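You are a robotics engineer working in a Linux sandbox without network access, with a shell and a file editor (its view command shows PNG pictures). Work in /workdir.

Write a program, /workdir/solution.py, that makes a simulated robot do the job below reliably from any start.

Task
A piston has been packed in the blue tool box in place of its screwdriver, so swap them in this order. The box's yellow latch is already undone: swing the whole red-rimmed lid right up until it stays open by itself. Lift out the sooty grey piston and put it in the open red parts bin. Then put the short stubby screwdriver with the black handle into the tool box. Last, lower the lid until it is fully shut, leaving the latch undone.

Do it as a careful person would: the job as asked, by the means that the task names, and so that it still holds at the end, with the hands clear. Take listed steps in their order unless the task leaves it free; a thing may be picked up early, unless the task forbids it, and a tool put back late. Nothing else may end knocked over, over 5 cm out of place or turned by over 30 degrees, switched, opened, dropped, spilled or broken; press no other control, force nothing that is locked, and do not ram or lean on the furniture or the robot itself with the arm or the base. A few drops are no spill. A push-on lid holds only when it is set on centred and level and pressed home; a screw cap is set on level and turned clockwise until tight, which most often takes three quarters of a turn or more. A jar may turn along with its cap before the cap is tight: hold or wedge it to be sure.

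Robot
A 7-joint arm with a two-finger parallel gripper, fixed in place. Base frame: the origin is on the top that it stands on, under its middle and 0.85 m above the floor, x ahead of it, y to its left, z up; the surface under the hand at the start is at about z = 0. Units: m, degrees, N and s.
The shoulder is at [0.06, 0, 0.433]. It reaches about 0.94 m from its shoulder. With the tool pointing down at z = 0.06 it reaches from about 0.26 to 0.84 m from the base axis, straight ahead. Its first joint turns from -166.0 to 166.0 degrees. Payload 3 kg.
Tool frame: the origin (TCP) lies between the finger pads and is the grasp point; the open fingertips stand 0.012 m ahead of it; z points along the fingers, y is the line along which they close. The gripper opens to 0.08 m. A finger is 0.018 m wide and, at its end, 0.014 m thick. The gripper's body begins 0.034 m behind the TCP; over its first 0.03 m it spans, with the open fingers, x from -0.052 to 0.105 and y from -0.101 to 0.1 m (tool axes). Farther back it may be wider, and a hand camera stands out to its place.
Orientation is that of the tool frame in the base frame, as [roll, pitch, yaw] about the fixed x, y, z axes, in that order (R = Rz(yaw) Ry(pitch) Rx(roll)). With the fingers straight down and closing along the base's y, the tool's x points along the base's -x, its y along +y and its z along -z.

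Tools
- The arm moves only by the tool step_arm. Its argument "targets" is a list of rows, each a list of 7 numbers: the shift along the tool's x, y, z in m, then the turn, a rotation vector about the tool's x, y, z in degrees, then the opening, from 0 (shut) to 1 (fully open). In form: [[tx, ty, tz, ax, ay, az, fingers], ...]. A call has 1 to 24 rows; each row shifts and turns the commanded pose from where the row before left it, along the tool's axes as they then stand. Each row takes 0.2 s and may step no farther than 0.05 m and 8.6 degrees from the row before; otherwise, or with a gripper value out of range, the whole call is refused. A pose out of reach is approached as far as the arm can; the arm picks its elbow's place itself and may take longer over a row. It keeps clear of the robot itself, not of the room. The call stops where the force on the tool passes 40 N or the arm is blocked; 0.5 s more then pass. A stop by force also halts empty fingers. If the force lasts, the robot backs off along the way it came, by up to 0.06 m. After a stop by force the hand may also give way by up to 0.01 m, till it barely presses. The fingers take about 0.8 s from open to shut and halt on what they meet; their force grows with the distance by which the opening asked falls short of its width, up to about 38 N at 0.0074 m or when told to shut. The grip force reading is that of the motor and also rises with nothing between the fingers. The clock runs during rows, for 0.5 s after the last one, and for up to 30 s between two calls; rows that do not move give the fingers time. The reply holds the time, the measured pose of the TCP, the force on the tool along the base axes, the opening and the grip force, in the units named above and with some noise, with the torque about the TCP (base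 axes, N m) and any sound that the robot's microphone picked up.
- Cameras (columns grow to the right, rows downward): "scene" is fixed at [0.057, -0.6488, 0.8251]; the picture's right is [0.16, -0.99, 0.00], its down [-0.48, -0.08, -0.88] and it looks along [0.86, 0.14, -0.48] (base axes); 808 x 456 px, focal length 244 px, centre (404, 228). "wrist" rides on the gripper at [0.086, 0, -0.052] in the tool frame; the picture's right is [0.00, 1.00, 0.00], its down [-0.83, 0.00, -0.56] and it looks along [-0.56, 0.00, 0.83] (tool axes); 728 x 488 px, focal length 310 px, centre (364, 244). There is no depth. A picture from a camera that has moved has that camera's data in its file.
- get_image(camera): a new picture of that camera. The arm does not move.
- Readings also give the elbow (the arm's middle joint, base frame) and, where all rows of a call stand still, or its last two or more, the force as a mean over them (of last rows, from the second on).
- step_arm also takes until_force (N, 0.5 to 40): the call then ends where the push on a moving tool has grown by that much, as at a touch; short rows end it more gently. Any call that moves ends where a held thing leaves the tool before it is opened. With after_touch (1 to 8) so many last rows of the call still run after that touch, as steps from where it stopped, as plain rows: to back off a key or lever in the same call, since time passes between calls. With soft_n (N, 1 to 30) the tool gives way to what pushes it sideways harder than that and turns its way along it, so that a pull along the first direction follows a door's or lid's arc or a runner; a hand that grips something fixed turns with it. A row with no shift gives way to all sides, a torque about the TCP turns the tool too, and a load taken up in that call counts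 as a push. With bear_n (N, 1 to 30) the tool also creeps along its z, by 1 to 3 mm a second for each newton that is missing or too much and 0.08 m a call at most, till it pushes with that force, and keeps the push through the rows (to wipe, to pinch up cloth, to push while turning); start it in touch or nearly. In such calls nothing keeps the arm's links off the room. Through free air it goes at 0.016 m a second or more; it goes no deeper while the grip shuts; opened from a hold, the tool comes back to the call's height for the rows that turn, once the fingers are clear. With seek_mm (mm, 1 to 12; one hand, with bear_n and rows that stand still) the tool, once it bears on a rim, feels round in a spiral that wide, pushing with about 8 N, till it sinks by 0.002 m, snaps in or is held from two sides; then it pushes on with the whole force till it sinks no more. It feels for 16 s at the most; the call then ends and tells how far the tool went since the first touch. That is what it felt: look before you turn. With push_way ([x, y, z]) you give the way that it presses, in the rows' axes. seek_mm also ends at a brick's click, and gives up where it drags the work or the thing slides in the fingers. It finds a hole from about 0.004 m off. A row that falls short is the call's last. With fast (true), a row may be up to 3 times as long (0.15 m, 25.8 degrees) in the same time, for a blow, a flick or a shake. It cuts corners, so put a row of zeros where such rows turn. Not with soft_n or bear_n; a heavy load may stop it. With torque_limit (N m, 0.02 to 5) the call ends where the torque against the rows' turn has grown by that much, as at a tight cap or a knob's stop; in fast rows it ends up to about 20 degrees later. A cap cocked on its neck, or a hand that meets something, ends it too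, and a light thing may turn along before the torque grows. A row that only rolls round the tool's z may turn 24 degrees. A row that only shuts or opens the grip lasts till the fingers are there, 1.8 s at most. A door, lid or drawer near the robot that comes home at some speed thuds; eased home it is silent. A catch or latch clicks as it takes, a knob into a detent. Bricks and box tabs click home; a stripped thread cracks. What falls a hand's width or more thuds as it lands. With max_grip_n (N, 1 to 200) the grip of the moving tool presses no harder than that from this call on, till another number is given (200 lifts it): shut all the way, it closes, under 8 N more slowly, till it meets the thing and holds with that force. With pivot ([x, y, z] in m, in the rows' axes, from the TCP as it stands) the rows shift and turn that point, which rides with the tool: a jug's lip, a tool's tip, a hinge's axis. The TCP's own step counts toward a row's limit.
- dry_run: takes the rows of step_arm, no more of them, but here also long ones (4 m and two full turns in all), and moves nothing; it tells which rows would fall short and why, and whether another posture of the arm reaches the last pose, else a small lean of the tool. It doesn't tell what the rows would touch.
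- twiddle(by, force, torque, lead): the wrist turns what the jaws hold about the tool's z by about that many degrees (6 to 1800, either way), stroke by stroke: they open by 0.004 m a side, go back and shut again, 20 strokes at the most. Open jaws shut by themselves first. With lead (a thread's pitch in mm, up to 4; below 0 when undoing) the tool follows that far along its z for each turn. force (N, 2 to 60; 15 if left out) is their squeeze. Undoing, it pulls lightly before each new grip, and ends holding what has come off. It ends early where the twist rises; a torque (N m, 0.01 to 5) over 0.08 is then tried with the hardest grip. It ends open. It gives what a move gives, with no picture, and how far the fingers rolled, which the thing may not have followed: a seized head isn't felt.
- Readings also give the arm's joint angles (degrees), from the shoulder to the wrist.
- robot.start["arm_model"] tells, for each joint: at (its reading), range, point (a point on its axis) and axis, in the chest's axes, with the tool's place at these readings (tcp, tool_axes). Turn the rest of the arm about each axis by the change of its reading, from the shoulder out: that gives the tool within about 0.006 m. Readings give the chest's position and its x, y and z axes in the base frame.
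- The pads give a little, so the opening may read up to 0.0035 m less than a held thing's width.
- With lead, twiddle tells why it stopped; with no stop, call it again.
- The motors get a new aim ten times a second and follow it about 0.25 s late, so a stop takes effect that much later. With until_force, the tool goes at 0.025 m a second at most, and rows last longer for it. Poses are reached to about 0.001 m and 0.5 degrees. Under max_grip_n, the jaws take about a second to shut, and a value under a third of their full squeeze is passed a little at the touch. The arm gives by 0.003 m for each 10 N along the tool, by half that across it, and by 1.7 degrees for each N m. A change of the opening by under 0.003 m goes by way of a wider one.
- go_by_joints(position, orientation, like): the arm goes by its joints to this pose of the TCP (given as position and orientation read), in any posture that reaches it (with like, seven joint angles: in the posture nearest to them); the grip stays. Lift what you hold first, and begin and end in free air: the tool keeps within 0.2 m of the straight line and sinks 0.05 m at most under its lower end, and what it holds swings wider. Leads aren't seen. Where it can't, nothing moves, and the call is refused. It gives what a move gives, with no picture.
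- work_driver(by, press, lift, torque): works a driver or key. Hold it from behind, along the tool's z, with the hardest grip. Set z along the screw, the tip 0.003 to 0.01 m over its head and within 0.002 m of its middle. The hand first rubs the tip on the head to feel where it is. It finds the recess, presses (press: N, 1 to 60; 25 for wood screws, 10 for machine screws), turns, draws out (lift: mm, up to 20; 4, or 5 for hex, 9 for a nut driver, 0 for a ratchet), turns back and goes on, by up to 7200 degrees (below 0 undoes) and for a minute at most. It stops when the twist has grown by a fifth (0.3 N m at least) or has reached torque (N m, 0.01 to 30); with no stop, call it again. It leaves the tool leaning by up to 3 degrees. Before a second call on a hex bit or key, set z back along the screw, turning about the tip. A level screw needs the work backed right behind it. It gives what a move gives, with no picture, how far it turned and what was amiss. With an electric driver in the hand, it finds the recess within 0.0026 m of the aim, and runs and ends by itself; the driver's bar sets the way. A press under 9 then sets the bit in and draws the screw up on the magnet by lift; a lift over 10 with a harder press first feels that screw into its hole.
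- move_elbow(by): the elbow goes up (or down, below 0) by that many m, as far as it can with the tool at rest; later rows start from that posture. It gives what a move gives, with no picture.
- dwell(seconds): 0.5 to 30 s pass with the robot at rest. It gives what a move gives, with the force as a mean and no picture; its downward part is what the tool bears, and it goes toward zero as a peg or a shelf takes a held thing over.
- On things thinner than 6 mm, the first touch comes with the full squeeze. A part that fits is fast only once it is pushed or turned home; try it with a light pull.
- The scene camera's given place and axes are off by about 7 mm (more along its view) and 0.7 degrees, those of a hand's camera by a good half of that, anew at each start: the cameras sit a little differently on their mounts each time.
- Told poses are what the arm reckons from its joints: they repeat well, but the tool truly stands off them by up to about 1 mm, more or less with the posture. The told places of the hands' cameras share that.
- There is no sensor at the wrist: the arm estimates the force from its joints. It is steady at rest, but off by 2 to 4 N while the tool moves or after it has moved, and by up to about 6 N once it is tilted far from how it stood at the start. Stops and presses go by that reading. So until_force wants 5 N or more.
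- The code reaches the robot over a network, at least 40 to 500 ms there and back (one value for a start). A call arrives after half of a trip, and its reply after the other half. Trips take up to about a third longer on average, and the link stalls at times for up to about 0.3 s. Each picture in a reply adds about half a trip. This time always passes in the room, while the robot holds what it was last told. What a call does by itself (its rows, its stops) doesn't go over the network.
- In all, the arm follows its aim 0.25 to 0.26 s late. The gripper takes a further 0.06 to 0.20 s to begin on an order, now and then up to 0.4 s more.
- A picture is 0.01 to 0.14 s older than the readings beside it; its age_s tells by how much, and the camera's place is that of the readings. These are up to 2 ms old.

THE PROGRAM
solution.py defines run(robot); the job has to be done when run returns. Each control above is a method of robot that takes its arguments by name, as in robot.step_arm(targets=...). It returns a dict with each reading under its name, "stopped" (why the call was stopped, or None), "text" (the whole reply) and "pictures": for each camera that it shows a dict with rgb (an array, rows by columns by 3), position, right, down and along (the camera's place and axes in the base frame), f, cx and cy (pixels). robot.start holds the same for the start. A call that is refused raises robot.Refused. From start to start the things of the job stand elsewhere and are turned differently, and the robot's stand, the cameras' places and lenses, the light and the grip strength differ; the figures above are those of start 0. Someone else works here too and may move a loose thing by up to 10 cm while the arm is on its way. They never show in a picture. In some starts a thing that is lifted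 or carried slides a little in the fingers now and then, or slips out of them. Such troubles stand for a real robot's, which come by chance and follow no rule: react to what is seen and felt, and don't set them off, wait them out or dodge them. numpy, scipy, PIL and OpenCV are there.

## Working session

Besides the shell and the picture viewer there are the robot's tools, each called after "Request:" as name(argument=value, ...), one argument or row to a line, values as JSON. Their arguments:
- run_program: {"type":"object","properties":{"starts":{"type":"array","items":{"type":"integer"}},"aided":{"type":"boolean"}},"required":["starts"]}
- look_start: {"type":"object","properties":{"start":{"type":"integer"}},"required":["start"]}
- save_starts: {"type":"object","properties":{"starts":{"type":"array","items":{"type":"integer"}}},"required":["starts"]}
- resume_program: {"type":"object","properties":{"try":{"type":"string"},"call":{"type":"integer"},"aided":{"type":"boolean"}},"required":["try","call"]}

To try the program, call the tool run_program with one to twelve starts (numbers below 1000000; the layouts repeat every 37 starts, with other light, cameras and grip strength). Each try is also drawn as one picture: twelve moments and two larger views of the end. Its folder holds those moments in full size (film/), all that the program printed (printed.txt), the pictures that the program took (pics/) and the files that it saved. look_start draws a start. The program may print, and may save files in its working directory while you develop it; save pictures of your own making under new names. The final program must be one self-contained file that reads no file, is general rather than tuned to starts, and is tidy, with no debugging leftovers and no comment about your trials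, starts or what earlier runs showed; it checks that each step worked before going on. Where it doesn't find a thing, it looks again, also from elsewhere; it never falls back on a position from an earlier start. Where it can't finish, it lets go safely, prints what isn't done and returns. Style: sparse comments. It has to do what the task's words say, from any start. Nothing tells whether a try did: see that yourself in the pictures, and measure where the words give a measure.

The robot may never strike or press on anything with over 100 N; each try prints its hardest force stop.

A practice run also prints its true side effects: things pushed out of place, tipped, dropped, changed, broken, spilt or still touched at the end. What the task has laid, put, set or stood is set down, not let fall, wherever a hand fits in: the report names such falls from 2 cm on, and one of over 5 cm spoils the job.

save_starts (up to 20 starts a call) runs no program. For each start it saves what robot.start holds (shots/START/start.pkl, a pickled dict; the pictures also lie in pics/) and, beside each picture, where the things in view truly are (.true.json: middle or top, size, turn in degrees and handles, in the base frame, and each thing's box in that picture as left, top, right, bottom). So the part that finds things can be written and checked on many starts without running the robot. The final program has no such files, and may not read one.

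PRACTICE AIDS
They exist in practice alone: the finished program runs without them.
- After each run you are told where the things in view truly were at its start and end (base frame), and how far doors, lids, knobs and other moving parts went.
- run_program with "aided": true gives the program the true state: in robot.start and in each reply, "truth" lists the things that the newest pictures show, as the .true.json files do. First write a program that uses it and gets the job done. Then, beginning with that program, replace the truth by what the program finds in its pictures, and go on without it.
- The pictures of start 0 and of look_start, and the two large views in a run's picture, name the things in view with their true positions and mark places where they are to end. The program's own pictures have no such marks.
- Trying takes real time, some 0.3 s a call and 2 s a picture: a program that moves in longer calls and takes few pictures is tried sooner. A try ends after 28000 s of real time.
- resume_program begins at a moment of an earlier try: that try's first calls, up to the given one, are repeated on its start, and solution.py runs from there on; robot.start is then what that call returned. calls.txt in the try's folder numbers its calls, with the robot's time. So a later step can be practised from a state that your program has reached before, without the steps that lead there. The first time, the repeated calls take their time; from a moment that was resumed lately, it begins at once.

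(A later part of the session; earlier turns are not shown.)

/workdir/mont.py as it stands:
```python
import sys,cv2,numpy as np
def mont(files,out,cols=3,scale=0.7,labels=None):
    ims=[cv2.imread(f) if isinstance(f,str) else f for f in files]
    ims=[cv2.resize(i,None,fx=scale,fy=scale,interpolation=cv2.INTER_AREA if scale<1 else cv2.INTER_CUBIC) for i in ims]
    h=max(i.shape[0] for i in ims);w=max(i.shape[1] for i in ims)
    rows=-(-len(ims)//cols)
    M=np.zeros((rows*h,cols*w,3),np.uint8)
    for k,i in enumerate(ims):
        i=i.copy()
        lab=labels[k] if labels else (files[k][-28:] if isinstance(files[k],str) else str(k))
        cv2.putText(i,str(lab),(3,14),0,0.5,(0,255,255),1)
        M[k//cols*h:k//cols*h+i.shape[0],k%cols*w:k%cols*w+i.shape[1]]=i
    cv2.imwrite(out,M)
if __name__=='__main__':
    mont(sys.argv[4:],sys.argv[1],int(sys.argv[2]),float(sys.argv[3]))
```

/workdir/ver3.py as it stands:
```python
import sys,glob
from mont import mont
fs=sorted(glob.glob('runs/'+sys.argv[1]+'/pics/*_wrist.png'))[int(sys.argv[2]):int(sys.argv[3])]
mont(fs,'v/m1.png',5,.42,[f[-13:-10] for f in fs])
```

Request:
run_program(
  starts=[287,288,289,290,291,292,293,294,295,296,297,298],
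)

```text
start 287: the program ran to its end; ended at 261 s after 107 calls; force stops 0; side effects: none; picture: runs/069_start287/film.png
truly, at the start (base frame, m): tool box lid middle [0.55, 0.004, 0.096], turned to -0.0 degrees (shut 0.0, open 100.0); stubby screwdriver middle [0.732, -0.017, 0.017], turned 5.0 degrees; degreaser bottle trigger middle [0.241, 0.29, 0.18], turned to -0.0 degrees (shut 0.0, open 20.0); measuring jug middle [0.47, 0.3, 0.073], turned 20.0 degrees; degreaser bottle middle [0.27, 0.3, 0.112], turned 20.0 degrees; lid middle [0.59, 0.51, 0.216], turned 10.0 degrees; new air filter middle [0.45, 0.15, 0.027], turned 4.0 degrees; clear organiser cover middle [0.551, 0.004, 0.118], turned to -0.0 degrees (shut 0.0, open 85.0); new spark plug middle [0.28, 0.16, 0.044], turned 0.0 degrees; kitchen scale tare button middle [0.405, 0.404, 0.019], slid to -0.0 (shut 0.0, open 0.002); open grease tin middle [0.59, 0.16, 0.018], turned 0.0 degrees; spark plug stand middle [0.28, 0.16, 0.011], turned 0.0 degrees; bottom right small-parts cabinet drawer middle [0.196, 0.545, 0.449], slid to 0.0 (shut 0.0, open 0.125); motor oil bottle middle [0.59, 0.51, 0.112], turned 10.0 degrees; third right small-parts cabinet drawer middle [0.196, 0.545, 0.522], slid to 0.0 (shut 0.0, open 0.125); blue tool box middle [0.55, 0.0, 0.044], turned 0.0 degrees
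truly, at the end (base frame, m): tool box lid middle [0.55, 0.006, 0.096], turned to -0.0 degrees (shut 0.0, open 100.0); clear organiser cover middle [0.551, 0.006, 0.118], turned to -0.0 degrees (shut 0.0, open 85.0); left red clip middle [0.574, -0.063, 0.104], turned to 0.0 degrees (shut 0.0, open 80.0); yellow latch middle [0.529, -0.091, 0.102], turned to 79.9 degrees (shut 0.0, open 80.0); right red clip middle [0.624, -0.063, 0.104], turned to -0.0 degrees (shut 0.0, open 80.0); blue tool box middle [0.55, 0.002, 0.044], turned 0.0 degrees; open grease tin middle [0.59, 0.16, 0.018], turned 0.0 degrees; new air filter middle [0.45, 0.15, 0.027], turned 4.0 degrees; parts bin middle [0.751, 0.205, 0.063], turned 4.0 degrees; measuring jug middle [0.47, 0.3, 0.073], turned 20.0 degrees; new spark plug middle [0.28, 0.16, 0.044], turned 0.0 degrees; spark plug stand middle [0.28, 0.16, 0.011], turned 0.0 degrees
truly, parts that move: tool box lid turns from 0 (shut) to 100 (open) degrees: -0 at the start, -0 to 100 on the way, -0 at the end; degreaser bottle trigger turns from 0 (shut) to 20 (open) degrees: -0 at the start, -0 to -0 on the way, -0 at the end; clear organiser cover turns from 0 (shut) to 85 (open) degrees: -0 at the start, -0 to 0.4 on the way, -0 at the end; kitchen scale tare button slides from 0 (shut) to 2 (open) mm: -0 at the start, -0 to -0 on the way, -0 at the end; bottom right small-parts cabinet drawer slides from 0 (shut) to 125 (open) mm: 0 at the start, 0 to 0 on the way, 0 at the end; third right small-parts cabinet drawer slides from 0 (shut) to 125 (open) mm: 0 at the start, 0 to 0 on the way, 0 at the end; left red clip turns from 0 (shut) to 80 (open) degrees: -0 at the start, -0 to -0 on the way, 0 at the end; yellow latch turns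 from 0 (shut) to 80 (open) degrees: 79.8 at the start, 78.9 to 80 on the way, 79.9 at the end

start 288: the program ran to its end; ended at 410 s after 156 calls; force stops 0; side effects: none; picture: runs/069_start288/film.png
truly, at the start (base frame, m): tool box lid middle [0.55, 0.004, 0.096], turned to -0.0 degrees (shut 0.0, open 100.0); stubby screwdriver middle [0.693, 0.166, 0.017], turned -173.0 degrees; clear organiser cover middle [0.551, 0.004, 0.118], turned to -0.0 degrees (shut 0.0, open 85.0); yellow latch middle [0.529, -0.093, 0.102], turned to 79.8 degrees (shut 0.0, open 80.0); left red clip middle [0.574, -0.066, 0.104], turned to -0.0 degrees (shut 0.0, open 80.0); right red clip middle [0.624, -0.066, 0.104], turned to -0.0 degrees (shut 0.0, open 80.0); degreaser bottle trigger middle [0.241, 0.29, 0.18], turned to -0.0 degrees (shut 0.0, open 20.0); blue tool box middle [0.55, 0.0, 0.044], turned 0.0 degrees; new air filter middle [0.45, 0.15, 0.027], turned 4.0 degrees
truly, at the end (base frame, m): tool box lid middle [0.55, -0.001, 0.096], turned to -0.0 degrees (shut 0.0, open 100.0); clear organiser cover middle [0.551, -0.001, 0.118], turned to -0.0 degrees (shut 0.0, open 85.0); left red clip middle [0.573, -0.071, 0.104], turned to -0.0 degrees (shut 0.0, open 80.0); yellow latch middle [0.528, -0.097, 0.102], turned to 79.4 degrees (shut 0.0, open 80.0); right red clip middle [0.623, -0.071, 0.104], turned to -0.0 degrees (shut 0.0, open 80.0); blue tool box middle [0.55, -0.005, 0.044], turned -1.0 degrees; new air filter middle [0.45, 0.15, 0.027], turned 4.0 degrees; open grease tin middle [0.59, 0.16, 0.018], turned 0.0 degrees; measuring jug middle [0.47, 0.3, 0.073], turned 20.0 degrees; new spark plug middle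 [0.28, 0.16, 0.044], turned 0.0 degrees; spark plug stand middle [0.28, 0.16, 0.011], turned 0.0 degrees
truly, parts that move: tool box lid turns from 0 (shut) to 100 (open) degrees: -0 at the start, -0 to 100 on the way, -0 at the end; clear organiser cover turns from 0 (shut) to 85 (open) degrees: -0 at the start, -0 to 0.4 on the way, -0 at the end; yellow latch turns from 0 (shut) to 80 (open) degrees: 79.8 at the start, 76.6 to 79.8 on the way, 79.4 at the end; left red clip turns from 0 (shut) to 80 (open) degrees: -0 at the start, -0 to -0 on the way, -0 at the end; right red clip turns from 0 (shut) to 80 (open) degrees: -0 at the start, -0 to -0 on the way, -0 at the end; degreaser bottle trigger turns from 0 (shut) to 20 (open) degrees: -0 at the start, -0 to -0 on the way, -0 at the end; kitchen scale tare button slides from 0 (shut) to 2 (open) mm: -0 at the start, -0 to -0 on the way, -0 at the end

start 289: the program ran to its end; ended at 447 s after 178 calls; force stops 0; side effects: none; picture: runs/069_start289/film.png
truly, at the start (base frame, m): tool box lid middle [0.392, -0.386, 0.096], turned to -0.0 degrees (shut 0.0, open 100.0); parts bin top [0.731, -0.421, 0.004], turned -149.0 degrees; stubby screwdriver middle [0.61, -0.677, 0.017], turned 23.0 degrees; clear organiser cover middle [0.393, -0.387, 0.118], turned to -0.0 degrees (shut 0.0, open 85.0); yellow latch middle [0.309, -0.44, 0.102], turned to 79.8 degrees (shut 0.0, open 80.0); left red clip middle [0.36, -0.452, 0.104], turned to -0.0 degrees (shut 0.0, open 80.0); right red clip middle [0.395, -0.488, 0.104], turned to -0.0 degrees (shut 0.0, open 80.0); blue tool box middle [0.389, -0.389, 0.044], turned -45.0 degrees; new air filter middle [0.424, -0.212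, 0.027], turned -41.0 degrees
truly, at the end (base frame, m): tool box lid middle [0.392, -0.391, 0.096], turned to -0.0 degrees (shut 0.0, open 100.0); sooty piston middle [0.678, -0.411, 0.028], turned -62.0 degrees; parts bin top [0.731, -0.421, 0.004], turned -149.0 degrees; clear organiser cover middle [0.393, -0.392, 0.118], turned to -0.0 degrees (shut 0.0, open 85.0); left red clip middle [0.36, -0.457, 0.104], turned to -0.0 degrees (shut 0.0, open 80.0); yellow latch middle [0.309, -0.444, 0.102], turned to 79.5 degrees (shut 0.0, open 80.0); right red clip middle [0.395, -0.492, 0.104], turned to -0.0 degrees (shut 0.0, open 80.0); blue tool box middle [0.39, -0.393, 0.044], turned -46.0 degrees; open grease tin middle [0.53, -0.304, 0.018], turned -45.0 degrees; new air filter middle [0.424, -0.212, 0.027], turned -41.0 degrees; measuring jug middle [0.545, -0.12, 0.073], turned -25.0 degrees; new spark plug middle [0.311, -0.085, 0.044], turned -45.0 degrees; spark plug stand middle [0.311, -0.085, 0.011], turned -45.0 degrees; parts bin middle [0.731, -0.421, 0.063], turned -149.0 degrees
truly, parts that move: tool box lid turns from 0 (shut) to 100 (open) degrees: -0 at the start, -0 to 100 on the way, -0 at the end; clear organiser cover turns from 0 (shut) to 85 (open) degrees: -0 at the start, -0 to 0.4 on the way, -0 at the end; yellow latch turns from 0 (shut) to 80 (open) degrees: 79.8 at the start, 78.8 to 79.8 on the way, 79.5 at the end; left red clip turns from 0 (shut) to 80 (open) degrees: -0 at the start, -0 to -0 on the way, -0 at the end; right red clip turns from 0 (shut) to 80 (open) degrees: -0 at the start, -0 to -0 on the way, -0 at the end; degreaser bottle trigger turns from 0 (shut) to 20 (open) degrees: -0 at the start, -0 to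 -0 on the way, -0 at the end; bottom right small-parts cabinet drawer slides from 0 (shut) to 125 (open) mm: 0 at the start, 0 to 0 on the way, 0 at the end; third right small-parts cabinet drawer slides from 0 (shut) to 125 (open) mm: 0 at the start, 0 to 0 on the way, 0 at the end

start 290: the program ran to its end; ended at 570 s after 191 calls; force stops 0; side effects: none; picture: runs/069_start290/film.png
truly, at the start (base frame, m): tool box lid middle [0.55, 0.004, 0.096], turned to -0.0 degrees (shut 0.0, open 100.0); stubby screwdriver middle [0.864, -0.033, 0.017], turned -124.0 degrees; yellow latch middle [0.529, -0.093, 0.102], turned to 79.8 degrees (shut 0.0, open 80.0); left red clip middle [0.574, -0.066, 0.104], turned to -0.0 degrees (shut 0.0, open 80.0); clear organiser cover middle [0.551, 0.004, 0.118], turned to -0.0 degrees (shut 0.0, open 85.0); right red clip middle [0.624, -0.066, 0.104], turned to -0.0 degrees (shut 0.0, open 80.0); blue tool box middle [0.55, 0.0, 0.044], turned 0.0 degrees
truly, at the end (base frame, m): tool box lid middle [0.579, 0.012, 0.096], turned to -0.0 degrees (shut 0.0, open 100.0); clear organiser cover middle [0.581, 0.012, 0.118], turned to -0.0 degrees (shut 0.0, open 85.0); left red clip middle [0.605, -0.056, 0.104], turned to 0.0 degrees (shut 0.0, open 80.0); yellow latch middle [0.561, -0.085, 0.102], turned to 79.7 degrees (shut 0.0, open 80.0); right red clip middle [0.655, -0.055, 0.104], turned to 0.0 degrees (shut 0.0, open 80.0); blue tool box middle [0.579, 0.009, 0.044], turned 1.0 degrees; open grease tin middle [0.59, 0.16, 0.018], turned 0.0 degrees; new air filter middle [0.45, 0.15, 0.027], turned 4.0 degrees; measuring jug middle [0.47, 0.3, 0.073], turned 20.0 degrees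; parts bin middle [0.797, 0.207, 0.063], turned 14.0 degrees; new spark plug middle [0.28, 0.16, 0.044], turned 0.0 degrees
truly, parts that move: tool box lid turns from 0 (shut) to 100 (open) degrees: -0 at the start, -0 to 100 on the way, -0 at the end; yellow latch turns from 0 (shut) to 80 (open) degrees: 79.8 at the start, 79.6 to 80 on the way, 79.7 at the end; left red clip turns from 0 (shut) to 80 (open) degrees: -0 at the start, -0 to -0 on the way, 0 at the end; clear organiser cover turns from 0 (shut) to 85 (open) degrees: -0 at the start, -0 to 0.4 on the way, -0 at the end; right red clip turns from 0 (shut) to 80 (open) degrees: -0 at the start, -0 to -0 on the way, 0 at the end; degreaser bottle trigger turns from 0 (shut) to 20 (open) degrees: -0 at the start, -0 to -0 on the way, -0 at the end; kitchen scale tare button slides from 0 (shut) to 2 (open) mm: -0 at the start, -0 to -0 on the way, -0 at the end

start 291: the program ran to its end; ended at 613 s after 183 calls; force stops 0; side effects: none; picture: runs/069_start291/film.png
truly, at the start (base frame, m): tool box lid middle [0.45, 0.004, 0.096], turned to -0.0 degrees (shut 0.0, open 100.0); parts bin top [0.62, 0.27, 0.004], turned 0.0 degrees; stubby screwdriver middle [0.837, 0.111, 0.017], turned -116.0 degrees; clear organiser cover middle [0.451, 0.004, 0.118], turned to -0.0 degrees (shut 0.0, open 85.0); left red clip middle [0.474, -0.066, 0.104], turned to -0.0 degrees (shut 0.0, open 80.0); right red clip middle [0.524, -0.066, 0.104], turned to -0.0 degrees (shut 0.0, open 80.0); yellow latch middle [0.429, -0.093, 0.102], turned to 79.8 degrees (shut 0.0, open 80.0); blue tool box middle [0.45, 0.0, 0.044], turned 0.0 degrees; open grease tin middle [0.49,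 0.16, 0.018], turned 0.0 degrees; new air filter middle [0.35, 0.15, 0.027], turned 4.0 degrees
truly, at the end (base frame, m): tool box lid middle [0.45, 0.006, 0.096], turned to -0.0 degrees (shut 0.0, open 100.0); sooty piston middle [1.0, -0.052, 0.02], turned -175.0 degrees; stubby screwdriver middle [0.835, 0.109, 0.017], turned -113.0 degrees; old spark plug middle [1.164, 0.023, 0.119], turned 6.0 degrees; rusty footrest bar middle [1.173, -0.018, 0.009], turned 0.0 degrees; right red clip middle [0.524, -0.064, 0.104], turned to 0.0 degrees (shut 0.0, open 80.0); masking tape middle [0.934, 0.11, 0.713], turned -13.0 degrees; headline page middle [1.204, 0.063, 0.0], its own corners [[1.032, -0.097, 0.002], [1.318, -0.142, 0.001], [1.376, 0.223, 0.0], [1.09, 0.268, 0.004]], 100% lying open
truly, parts that move: tool box lid turns from 0 (shut) to 100 (open) degrees: -0 at the start, -0 to 100 on the way, -0 at the end; clear organiser cover turns from 0 (shut) to 85 (open) degrees: -0 at the start, -0 to 0.4 on the way, -0 at the end; left red clip turns from 0 (shut) to 80 (open) degrees: -0 at the start, -0 to -0 on the way, 0 at the end; right red clip turns from 0 (shut) to 80 (open) degrees: -0 at the start, -0 to -0 on the way, 0 at the end; yellow latch turns from 0 (shut) to 80 (open) degrees: 79.8 at the start, 79.3 to 80 on the way, 79.3 at the end; kitchen scale tare button slides from 0 (shut) to 2 (open) mm: -0 at the start, -0 to -0 on the way, -0 at the end; degreaser bottle trigger turns from 0 (shut) to 20 (open) degrees: -0 at the start, -0 to -0 on the way, -0 at the end
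Stopped because the piston cannot be gripped where it lies. Not done: put the piston into the parts bin; put the screwdriver into the tool box; shut the lid.

start 292: the program ran to its end; ended at 255 s after 118 calls; force stops 0; side effects: none; picture: runs/069_start292/film.png
truly, at the start (base frame, m): tool box lid middle [0.45, 0.004, 0.096], turned to -0.0 degrees (shut 0.0, open 100.0); parts bin top [0.62, 0.27, 0.004], turned 0.0 degrees; stubby screwdriver middle [0.798, 0.223, 0.017], turned -158.0 degrees; clear organiser cover middle [0.451, 0.004, 0.118], turned to -0.0 degrees (shut 0.0, open 85.0); left red clip middle [0.474, -0.066, 0.104], turned to -0.0 degrees (shut 0.0, open 80.0); right red clip middle [0.524, -0.066, 0.104], turned to -0.0 degrees (shut 0.0, open 80.0); yellow latch middle [0.429, -0.093, 0.102], turned to 79.8 degrees (shut 0.0, open 80.0); blue tool box middle [0.45, 0.0, 0.044], turned 0.0 degrees; new air filter middle [0.35, 0.15, 0.027], turned 4.0 degrees; open grease tin middle [0.49, 0.16, 0.018], turned 0.0 degrees; measuring jug middle [0.37, 0.3, 0.073], turned 20.0 degrees
truly, at the end (base frame, m): tool box lid middle [0.447, 0.001, 0.096], turned to -0.0 degrees (shut 0.0, open 100.0); sooty piston middle [0.581, 0.256, 0.028], turned -81.0 degrees; parts bin top [0.62, 0.27, 0.004], turned 0.0 degrees; clear organiser cover middle [0.448, 0.001, 0.118], turned to -0.0 degrees (shut 0.0, open 85.0); left red clip middle [0.47, -0.068, 0.104], turned to -0.0 degrees (shut 0.0, open 80.0); yellow latch middle [0.425, -0.095, 0.102], turned to 79.5 degrees (shut 0.0, open 80.0); right red clip middle [0.52, -0.069, 0.104], turned to -0.0 degrees (shut 0.0, open 80.0); blue tool box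 middle [0.447, -0.002, 0.044], turned 0.0 degrees; new air filter middle [0.35, 0.15, 0.027], turned 4.0 degrees; open grease tin middle [0.49, 0.16, 0.018], turned 0.0 degrees; measuring jug middle [0.37, 0.3, 0.073], turned 20.0 degrees; new spark plug middle [0.18, 0.16, 0.044], turned 0.0 degrees; parts bin middle [0.62, 0.27, 0.063], turned 0.0 degrees; spark plug stand middle [0.18, 0.16, 0.011], turned 0.0 degrees
truly, parts that move: tool box lid turns from 0 (shut) to 100 (open) degrees: -0 at the start, -0 to 100 on the way, -0 at the end; clear organiser cover turns from 0 (shut) to 85 (open) degrees: -0 at the start, -0 to 0.4 on the way, -0 at the end; left red clip turns from 0 (shut) to 80 (open) degrees: -0 at the start, -0 to -0 on the way, -0 at the end; right red clip turns from 0 (shut) to 80 (open) degrees: -0 at the start, -0 to -0 on the way, -0 at the end; yellow latch turns from 0 (shut) to 80 (open) degrees: 79.8 at the start, 78 to 79.9 on the way, 79.5 at the end; kitchen scale tare button slides from 0 (shut) to 2 (open) mm: -0 at the start, -0 to -0 on the way, -0 at the end

start 293: the program ran to its end; ended at 357 s after 147 calls; force stops 0; side effects: none; picture: runs/069_start293/film.png
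truly, at the start (base frame, m): tool box lid middle [0.45, 0.004, 0.096], turned to -0.0 degrees (shut 0.0, open 100.0); stubby screwdriver middle [0.912, -0.092, 0.017], turned -28.0 degrees; yellow latch middle [0.429, -0.093, 0.102], turned to 79.8 degrees (shut 0.0, open 80.0); left red clip middle [0.474, -0.066, 0.104], turned to -0.0 degrees (shut 0.0, open 80.0); right red clip middle [0.524, -0.066, 0.104], turned to -0.0 degrees (shut 0.0, open 80.0); clear organiser cover middle [0.451, 0.004, 0.118], turned to -0.0 degrees (shut 0.0, open 85.0)
truly, at the end (base frame, m): tool box lid middle [0.448, 0.004, 0.096], turned to -0.0 degrees (shut 0.0, open 100.0); sooty piston middle [0.837, 0.15, 0.028], turned 35.0 degrees; clear organiser cover middle [0.449, 0.004, 0.118], turned to -0.0 degrees (shut 0.0, open 85.0); left red clip middle [0.472, -0.066, 0.104], turned to 0.0 degrees (shut 0.0, open 80.0); yellow latch middle [0.427, -0.093, 0.102], turned to 79.1 degrees (shut 0.0, open 80.0); right red clip middle [0.522, -0.066, 0.104], turned to 0.0 degrees (shut 0.0, open 80.0); blue tool box middle [0.448, 0.0, 0.044], turned 0.0 degrees; new air filter middle [0.35, 0.15, 0.027], turned 4.0 degrees; open grease tin middle [0.49, 0.16, 0.018], turned 0.0 degrees; measuring jug middle [0.37, 0.3, 0.073], turned 20.0 degrees; new spark plug middle [0.18, 0.16, 0.044], turned 0.0 degrees; spark plug stand middle [0.18, 0.16, 0.011], turned 0.0 degrees
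truly, parts that move: tool box lid turns from 0 (shut) to 100 (open) degrees: -0 at the start, -0 to 100 on the way, -0 at the end; yellow latch turns from 0 (shut) to 80 (open) degrees: 79.8 at the start, 78.3 to 80 on the way, 79.1 at the end; left red clip turns from 0 (shut) to 80 (open) degrees: -0 at the start, -0 to -0 on the way, 0 at the end; right red clip turns from 0 (shut) to 80 (open) degrees: -0 at the start, -0 to -0 on the way, 0 at the end; clear organiser cover turns from 0 (shut) to 85 (open) degrees: -0 at the start, -0 to 0.4 on the way, -0 at the end; degreaser bottle trigger turns from 0 (shut) to 20 (open) degrees: -0 at the start, -0 to -0 on the way, -0 at the end; kitchen scale tare button slides from 0 (shut) to 2 (open) mm: -0 at the start, -0 to -0 on the way, -0 at the end

start 294: the program ran to its end; ended at 361 s after 132 calls; force stops 0; side effects: none; picture: runs/069_start294/film.png
truly, at the start (base frame, m): tool box lid middle [0.55, 0.004, 0.096], turned to -0.0 degrees (shut 0.0, open 100.0); parts bin top [0.769, 0.233, 0.004], turned 178.0 degrees; stubby screwdriver middle [0.769, 0.023, 0.017], turned 1.0 degrees; degreaser bottle trigger middle [0.241, 0.29, 0.18], turned to -0.0 degrees (shut 0.0, open 20.0); bottom right small-parts cabinet drawer middle [0.196, 0.545, 0.449], slid to 0.0 (shut 0.0, open 0.125); bottom third small-parts cabinet drawer middle [0.099, 0.545, 0.449], slid to 0.0 (shut 0.0, open 0.125); third third small-parts cabinet drawer middle [0.099, 0.545, 0.522], slid to 0.0 (shut 0.0, open 0.125); degreaser bottle middle [0.27, 0.3, 0.112], turned 20.0 degrees; top right small-parts cabinet drawer middle [0.196, 0.545, 0.668], slid to 0.0 (shut 0.0, open 0.125); bottom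 second small-parts cabinet drawer middle [0.002, 0.545, 0.449], slid to 0.0 (shut 0.0, open 0.125); bath lid middle [0.03, 0.452, 0.196], turned 0.0 degrees; third second small-parts cabinet drawer middle [0.002, 0.545, 0.522], slid to 0.0 (shut 0.0, open 0.125); top third small-parts cabinet drawer middle [0.099, 0.545, 0.668], slid to 0.0 (shut 0.0, open 0.125); second second small-parts cabinet drawer middle [0.002, 0.545, 0.595], slid to 0.0 (shut 0.0, open 0.125); ultrasonic bath plug middle [0.25, 0.618, 0.16], turned 0.0 degrees; measuring jug middle [0.47, 0.3, 0.073], turned 20.0 degrees
truly, at the end (base frame, m): tool box lid middle [0.55, 0.001, 0.096], turned to -0.0 degrees (shut 0.0, open 100.0); sooty piston middle [0.812, 0.284, 0.028], turned 99.0 degrees; parts bin top [0.769, 0.233, 0.004], turned 177.0 degrees; clear organiser cover middle [0.552, 0.001, 0.118], turned to -0.0 degrees (shut 0.0, open 85.0); left red clip middle [0.574, -0.069, 0.104], turned to -0.0 degrees (shut 0.0, open 80.0); yellow latch middle [0.529, -0.096, 0.101], turned to 78.4 degrees (shut 0.0, open 80.0); right red clip middle [0.624, -0.069, 0.104], turned to -0.0 degrees (shut 0.0, open 80.0); blue tool box middle [0.55, -0.003, 0.044], turned 0.0 degrees; open grease tin middle [0.59, 0.16, 0.018], turned 0.0 degrees; new air filter middle [0.45, 0.15, 0.027], turned 4.0 degrees; measuring jug middle [0.47, 0.3, 0.073], turned 20.0 degrees; new spark plug middle [0.28, 0.16, 0.044], turned 0.0 degrees; parts bin middle [0.769, 0.233, 0.063], turned 177.0 degrees; spark plug stand middle [0.28, 0.16, 0.011], turned 0.0 degrees
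truly, parts that move: tool box lid turns from 0 (shut) to 100 (open) degrees: -0 at the start, -0 to 100 on the way, -0 at the end; degreaser bottle trigger turns from 0 (shut) to 20 (open) degrees: -0 at the start, -0 to -0 on the way, -0 at the end; bottom right small-parts cabinet drawer slides from 0 (shut) to 125 (open) mm: 0 at the start, 0 to 0 on the way, 0 at the end; bottom third small-parts cabinet drawer slides from 0 (shut) to 125 (open) mm: 0 at the start, 0 to 0 on the way, 0 at the end; third third small-parts cabinet drawer slides from 0 (shut) to 125 (open) mm: 0 at the start, 0 to 0 on the way, 0 at the end; top right small-parts cabinet drawer slides from 0 (shut) to 125 (open) mm: 0 at the start, 0 to 0 on the way, 0 at the end; bottom second small-parts cabinet drawer slides from 0 (shut) to 125 (open) mm: 0 at the start, 0 to 0 on the way, 0 at the end; third second small-parts cabinet drawer slides from 0 (shut) to 125 (open) mm: 0 at the start, 0 to 0 on the way, 0 at the end

start 295: the program ran to its end; ended at 299 s after 120 calls; force stops 0; side effects: none; picture: runs/069_start295/film.png
truly, at the start (base frame, m): tool box lid middle [0.55, 0.004, 0.096], turned to -0.0 degrees (shut 0.0, open 100.0); stubby screwdriver middle [0.805, 0.087, 0.017], turned -1.0 degrees; degreaser bottle trigger middle [0.241, 0.29, 0.18], turned to -0.0 degrees (shut 0.0, open 20.0); degreaser bottle middle [0.27, 0.3, 0.112], turned 20.0 degrees; clear organiser cover middle [0.551, 0.004, 0.118], turned to -0.0 degrees (shut 0.0, open 85.0); new spark plug middle [0.28, 0.16, 0.044], turned 0.0 degrees; measuring jug middle [0.47, 0.3, 0.073], turned 20.0 degrees; new air filter middle [0.45, 0.15, 0.027], turned 4.0 degrees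; spark plug stand middle [0.28, 0.16, 0.011], turned 0.0 degrees; yellow latch middle [0.529, -0.093, 0.102], turned to 79.8 degrees (shut 0.0, open 80.0); left red clip middle [0.574, -0.066, 0.104], turned to -0.0 degrees (shut 0.0, open 80.0); blue tool box middle [0.55, 0.0, 0.044], turned 0.0 degrees
truly, at the end (base frame, m): tool box lid middle [0.547, 0.005, 0.096], turned to -0.0 degrees (shut 0.0, open 100.0); sooty piston middle [0.766, 0.295, 0.028], turned 84.0 degrees; clear organiser cover middle [0.549, 0.005, 0.118], turned to -0.0 degrees (shut 0.0, open 85.0); left red clip middle [0.573, -0.064, 0.104], turned to -0.0 degrees (shut 0.0, open 80.0); yellow latch middle [0.528, -0.091, 0.102], turned to 79.4 degrees (shut 0.0, open 80.0); right red clip middle [0.623, -0.063, 0.104], turned to -0.0 degrees (shut 0.0, open 80.0); blue tool box middle [0.548, 0.002, 0.044], turned 1.0 degrees; new air filter middle [0.45, 0.15, 0.027], turned 4.0 degrees; open grease tin middle [0.59, 0.16, 0.018], turned 0.0 degrees; measuring jug middle [0.47, 0.3, 0.073], turned 20.0 degrees; new spark plug middle [0.28, 0.16, 0.044], turned 0.0 degrees; parts bin middle [0.723, 0.264, 0.063], turned -179.0 degrees; spark plug stand middle [0.28, 0.16, 0.011], turned 0.0 degrees
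truly, parts that move: tool box lid turns from 0 (shut) to 100 (open) degrees: -0 at the start, -0 to 100 on the way, -0 at the end; degreaser bottle trigger turns from 0 (shut) to 20 (open) degrees: -0 at the start, -0 to -0 on the way, -0 at the end; clear organiser cover turns from 0 (shut) to 85 (open) degrees: -0 at the start, -0 to 0.4 on the way, -0 at the end; yellow latch turns from 0 (shut) to 80 (open) degrees: 79.8 at the start, 79.4 to 80 on the way, 79.4 at the end; left red clip turns from 0 (shut) to 80 (open) degrees: -0 at the start, -0 to -0 on the way, -0 at the end; right red clip turns from 0 (shut) to 80 (open) degrees: -0 at the start, -0 to -0 on the way, -0 at the end; kitchen scale tare button slides from 0 (shut) to 2 (open) mm: -0 at the start, -0 to -0 on the way, -0 at the end

start 296: the program ran to its end; ended at 745 s after 316 calls; force stops 0; side effects: none; picture: runs/069_start296/film.png
truly, at the start (base frame, m): tool box lid middle [0.45, 0.004, 0.096], turned to -0.0 degrees (shut 0.0, open 100.0); stubby screwdriver middle [0.865, 0.122, 0.017], turned 158.0 degrees; yellow latch middle [0.429, -0.093, 0.102], turned to 79.8 degrees (shut 0.0, open 80.0); left red clip middle [0.474, -0.066, 0.104], turned to -0.0 degrees (shut 0.0, open 80.0); right red clip middle [0.524, -0.066, 0.104], turned to -0.0 degrees (shut 0.0, open 80.0); clear organiser cover middle [0.451, 0.004, 0.118], turned to -0.0 degrees (shut 0.0, open 85.0)
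truly, at the end (base frame, m): tool box lid middle [0.454, 0.088, 0.156], turned to 100.0 degrees (shut 0.0, open 100.0); sooty piston middle [0.732, 0.303, 0.028], turned 100.0 degrees; stubby screwdriver middle [0.452, 0.0, 0.02], turned 84.0 degrees; yellow latch middle [0.433, 0.098, 0.246], turned to 43.4 degrees (shut 0.0, open 80.0); left red clip middle [0.479, 0.107, 0.222], turned to 0.0 degrees (shut 0.0, open 80.0); right red clip middle [0.529, 0.105, 0.222], turned to 0.0 degrees (shut 0.0, open 80.0); clear organiser cover middle [0.456, 0.11, 0.152], turned to 0.4 degrees (shut 0.0, open 85.0); measuring jug middle [0.37, 0.3, 0.073], turned 20.0 degrees; open grease tin middle [0.49, 0.16, 0.018], turned 0.0 degrees; new air filter middle [0.35, 0.15, 0.027], turned 4.0 degrees; blue tool box middle [0.449, -0.003, 0.044], turned -3.0 degrees; new spark plug middle [0.18, 0.16, 0.044], turned 0.0 degrees; degreaser bottle middle [0.17, 0.3, 0.112], turned 20.0 degrees; spark plug stand middle [0.18, 0.16, 0.011], turned 0.0 degrees; motor oil bottle middle [0.49, 0.51, 0.112], turned 10.0 degrees; parts bin middle [0.749, 0.263, 0.063], turned -87.0 degrees
truly, parts that move: tool box lid turns from 0 (shut) to 100 (open) degrees: -0 at the start, -0 to 100 on the way, 100 at the end; yellow latch turns from 0 (shut) to 80 (open) degrees: 79.8 at the start, 43.4 to 80 on the way, 43.4 at the end; left red clip turns from 0 (shut) to 80 (open) degrees: -0 at the start, -0 to 0.1 on the way, 0 at the end; right red clip turns from 0 (shut) to 80 (open) degrees: -0 at the start, -0 to 0.1 on the way, 0 at the end; clear organiser cover turns from 0 (shut) to 85 (open) degrees: -0 at the start, -0 to 0.4 on the way, 0.4 at the end; kitchen scale tare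 button slides from 0 (shut) to 2 (open) mm: -0 at the start, -0 to -0 on the way, -0 at the end; degreaser bottle trigger turns from 0 (shut) to 20 (open) degrees: -0 at the start, -0 to -0 on the way, -0 at the end
Stopped because the lid would not stay where it was put. Not done: shut the lid.

start 297: the program ran to its end; ended at 402 s after 161 calls; force stops 0; side effects: none; picture: runs/069_start297/film.png
truly, at the start (base frame, m): tool box lid middle [0.55, 0.004, 0.096], turned to -0.0 degrees (shut 0.0, open 100.0); parts bin top [0.815, 0.221, 0.004], turned -73.0 degrees; stubby screwdriver middle [0.814, -0.039, 0.017], turned -97.0 degrees; degreaser bottle trigger middle [0.241, 0.29, 0.18], turned to -0.0 degrees (shut 0.0, open 20.0); degreaser bottle middle [0.27, 0.3, 0.112], turned 20.0 degrees; measuring jug middle [0.47, 0.3, 0.073], turned 20.0 degrees; clear organiser cover middle [0.551, 0.004, 0.118], turned to -0.0 degrees (shut 0.0, open 85.0); new spark plug middle [0.28, 0.16, 0.044], turned 0.0 degrees; new air filter middle [0.45, 0.15, 0.027], turned 4.0 degrees; bottom right small-parts cabinet drawer middle [0.196, 0.545, 0.449], slid to 0.0 (shut 0.0, open 0.125); third right small-parts cabinet drawer middle [0.196, 0.545, 0.522], slid to 0.0 (shut 0.0, open 0.125); spark plug stand middle [0.28, 0.16, 0.011], turned 0.0 degrees; second right small-parts cabinet drawer middle [0.196, 0.545, 0.595], slid to 0.0 (shut 0.0, open 0.125)
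truly, at the end (base frame, m): tool box lid middle [0.552, 0.005, 0.096], turned to -0.0 degrees (shut 0.0, open 100.0); sooty piston middle [0.797, 0.173, 0.028], turned -1.0 degrees; clear organiser cover middle [0.554, 0.005, 0.118], turned to -0.0 degrees (shut 0.0, open 85.0); left red clip middle [0.576, -0.064, 0.104], turned to 0.0 degrees (shut 0.0, open 80.0); yellow latch middle [0.531, -0.091, 0.102], turned to 79.0 degrees (shut 0.0, open 80.0); right red clip middle [0.626, -0.064, 0.104], turned to 0.0 degrees (shut 0.0, open 80.0); blue tool box middle [0.552, 0.002, 0.044], turned 0.0 degrees; open grease tin middle [0.59, 0.16, 0.018], turned 0.0 degrees; new air filter middle [0.45, 0.15, 0.027], turned 4.0 degrees; measuring jug middle [0.47, 0.3, 0.073], turned 20.0 degrees; new spark plug middle [0.28, 0.16, 0.044], turned 0.0 degrees; spark plug stand middle [0.28, 0.16, 0.011], turned 0.0 degrees; parts bin middle [0.815, 0.221, 0.063], turned -73.0 degrees
truly, parts that move: tool box lid turns from 0 (shut) to 100 (open) degrees: -0 at the start, -0 to 100 on the way, -0 at the end; degreaser bottle trigger turns from 0 (shut) to 20 (open) degrees: -0 at the start, -0 to -0 on the way, -0 at the end; clear organiser cover turns from 0 (shut) to 85 (open) degrees: -0 at the start, -0 to 0.4 on the way, -0 at the end; bottom right small-parts cabinet drawer slides from 0 (shut) to 125 (open) mm: 0 at the start, 0 to 0 on the way, 0 at the end; third right small-parts cabinet drawer slides from 0 (shut) to 125 (open) mm: 0 at the start, 0 to 0 on the way, 0 at the end; second right small-parts cabinet drawer slides from 0 (shut) to 125 (open) mm: 0 at the start, 0 to 0 on the way, 0 at the end; left red clip turns from 0 (shut) to 80 (open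) degrees: -0 at the start, -0 to -0 on the way, 0 at the end; right red clip turns from 0 (shut) to 80 (open) degrees: -0 at the start, -0 to -0 on the way, 0 at the end

start 298: the program ran to its end; ended at 436 s after 166 calls; force stops 0; side effects: none; picture: runs/069_start298/film.png
truly, at the start (base frame, m): tool box lid middle [0.6, 0.004, 0.096], turned to -0.0 degrees (shut 0.0, open 100.0); stubby screwdriver middle [0.798, 0.079, 0.017], turned 139.0 degrees; clear organiser cover middle [0.601, 0.004, 0.118], turned to -0.0 degrees (shut 0.0, open 85.0); yellow latch middle [0.579, -0.093, 0.102], turned to 79.8 degrees (shut 0.0, open 80.0); left red clip middle [0.624, -0.066, 0.104], turned to -0.0 degrees (shut 0.0, open 80.0); right red clip middle [0.674, -0.066, 0.104], turned to -0.0 degrees (shut 0.0, open 80.0); new air filter middle [0.5, 0.15, 0.027], turned 4.0 degrees; blue tool box middle [0.6, 0.0, 0.044], turned 0.0 degrees; measuring jug middle [0.52, 0.3, 0.073], turned 20.0 degrees; new spark plug middle [0.33, 0.16, 0.044], turned 0.0 degrees; degreaser bottle middle [0.32, 0.3, 0.112], turned 20.0 degrees; open grease tin middle [0.64, 0.16, 0.018], turned 0.0 degrees; spark plug stand middle [0.33, 0.16, 0.011], turned 0.0 degrees
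truly, at the end (base frame, m): tool box lid middle [0.598, 0.009, 0.096], turned to -0.0 degrees (shut 0.0, open 100.0); sooty piston middle [0.73, 0.221, 0.028], turned -67.0 degrees; clear organiser cover middle [0.6, 0.009, 0.118], turned to -0.0 degrees (shut 0.0, open 85.0); left red clip middle [0.622, -0.061, 0.104], turned to -0.0 degrees (shut 0.0, open 80.0); yellow latch middle [0.577, -0.088, 0.102], turned to 80.0 degrees (shut 0.0, open 80.0); right red clip middle [0.672, -0.061, 0.104], turned to -0.0 degrees (shut 0.0, open 80.0); blue tool box middle [0.598, 0.005, 0.044], turned 0.0 degrees; new air filter middle [0.5, 0.15, 0.027], turned 4.0 degrees; open grease tin middle [0.64, 0.16, 0.018], turned 0.0 degrees; measuring jug middle [0.52, 0.3, 0.073], turned 20.0 degrees; new spark plug middle [0.33, 0.16, 0.044], turned 0.0 degrees; parts bin middle [0.77, 0.27, 0.063], turned 0.0 degrees; spark plug stand middle [0.33, 0.16, 0.011], turned 0.0 degrees
truly, parts that move: tool box lid turns from 0 (shut) to 100 (open) degrees: -0 at the start, -0 to 100 on the way, -0 at the end; clear organiser cover turns from 0 (shut) to 85 (open) degrees: -0 at the start, -0 to 0.4 on the way, -0 at the end; yellow latch turns from 0 (shut) to 80 (open) degrees: 79.8 at the start, 79.5 to 80 on the way, 80 at the end; left red clip turns from 0 (shut) to 80 (open) degrees: -0 at the start, -0 to -0 on the way, -0 at the end; right red clip turns from 0 (shut) to 80 (open) degrees: -0 at the start, -0 to -0 on the way, -0 at the end; kitchen scale tare button slides from 0 (shut) to 2 (open) mm: -0 at the start, -0 to -0 on the way, -0 at the end
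```

```bash
cd /workdir
python ver3.py 069_start296 8 38; python - <<'EOF'
import itertools
L=[l.split() for l in open('/workdir/runs/069_start296/calls.txt')]
s={'step_arm':'s','go_by_joints':'j','get_image':'I','dwell':'D'}
print(' '.join(('[%s@%s]'%(l[0],l[1][:-2]) if l[3]=='get_image' else s[l[3]]) for l in L).replace('s s','ss').replace('s s','ss').replace('j j','jj').replace('j j','jj'))
EOF
```

```text
jj s [4@6] s j [7@12] s j [10@16] s [12@20] s j [15@28] s [17@31] s [19@37] s [21@66] ss j sssss jj s j [34@93] s [36@95] ss jjj [42@115] ssssss D ss jjj s [56@147] s [58@149] s [60@152] s jjj [65@176] ssssssss jjj s [78@200] ss jjj [84@221] ssssssss jjj s [97@252] s [99@254] s [101@257] ss jjj [107@283] ssssssssss [118@308] s [120@311] sss jjjjjjj s [132@340] ssssss D sss jjjjj sss [151@377] s [153@379] sss jjjjj s [163@404] sssssss jjjjj ssss j s j s j s [186@452] ssssssss [195@471] ss j [199@494] ssssssss jj s j [212@519] ss jj [217@542] sssssssss [227@564] s j [230@576] ssssssssssss jjj [246@610] sssssss jjj ss [259@635] s [261@637] ss jj ssssss j [273@660] ss j ssssss j [284@681] ss j ssssss j [295@703] ss j ssssss j [306@725] ss jj ssssss
```

View /workdir/v/m1.png

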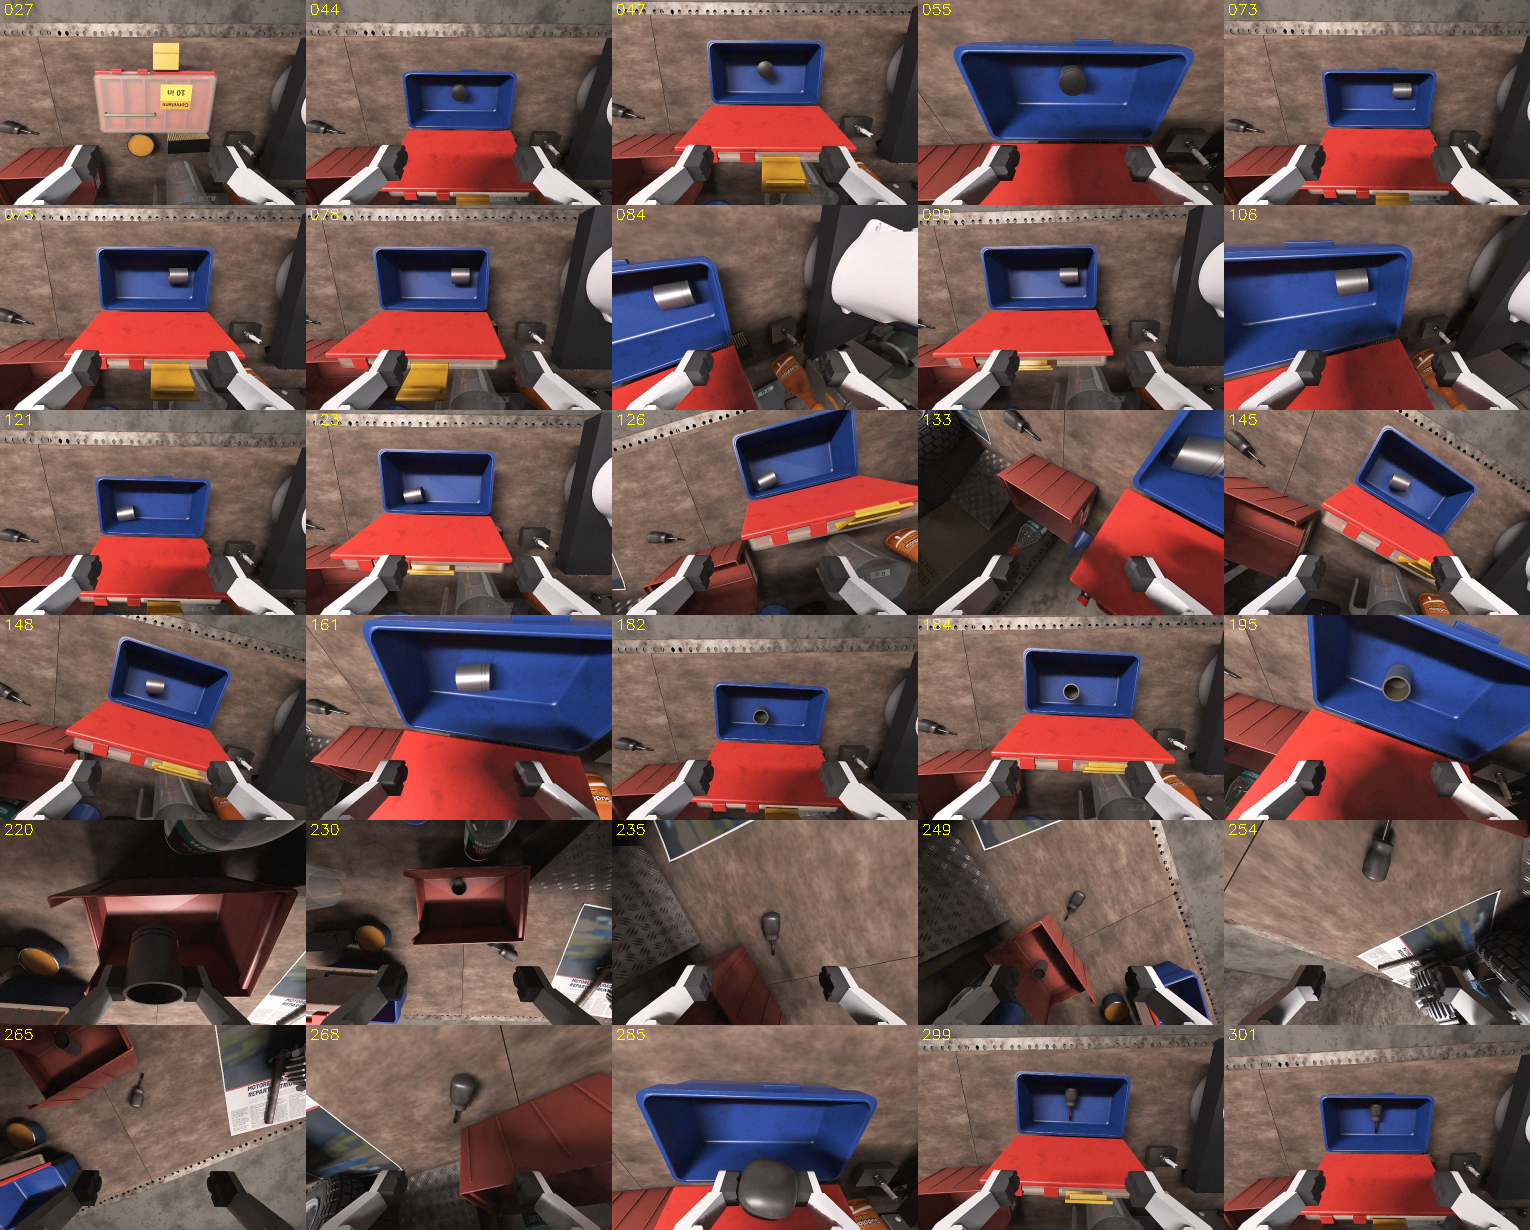

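```bash
cd /workdir; ls; wc -l src/*.py; ls runs 2>/dev/null | tail -15
```

```text
base.py
conv.py
crop.py
cropp.py
data.py
dev_tail.py
drop_tail.py
e.py
ed.py
endst.py
ev.py
ev.sh
handv.py
held.py
lib.py
lib_old.py
mk.sh
mkfinal.py
mklib.sh
mkres.py
mont.py
mounts.pkl
o1.txt
o2.txt
pics
pk.py
probe.py
r0.pkl
r1.pkl
rec.pkl
rec1.pkl
runs
sh.py
shots
slips.py
sm.py
sol_final_049.py
sol_final_064.py
sol_final_066.py
sol_final_069.py
solution.py
src
src_bak1
src_bak2
src_bak3
src_bak4
src_bak5
src_bak6
src_bak7
start0
t.py
t_arm.py
t_b.py
t_b3.py
t_b4.py
t_bin.py
t_bin2.py
t_cal.py
t_carry.py
t_cov.py
t_cov2.py
t_find.py
t_ik.py
t_inbin.py
t_inbin2.py
t_light.py
t_m.py
t_mean.py
t_mn.py
t_plan.py
t_rake.py
t_rec.py
t_rec2.py
t_ref.py
t_sd.py
t_shut.py
t_spot.py
t_spot2.py
t_spot3.py
t_start.py
t_v.py
t_w.py
t_w2.py
t_way.py
tab.py
v
ver.py
ver2.py
ver3.py
   62 src/a2_shapes.py
  145 src/a_geom.py
  107 src/b_arm.py
  118 src/c_view.py
  295 src/d_find.py
  438 src/e_plan.py
  549 src/f_job.py
 1714 total
066_start286
067_start284
068_start284
069_start287
069_start288
069_start289
069_start290
069_start291
069_start292
069_start293
069_start294
069_start295
069_start296
069_start297
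069_start298
```

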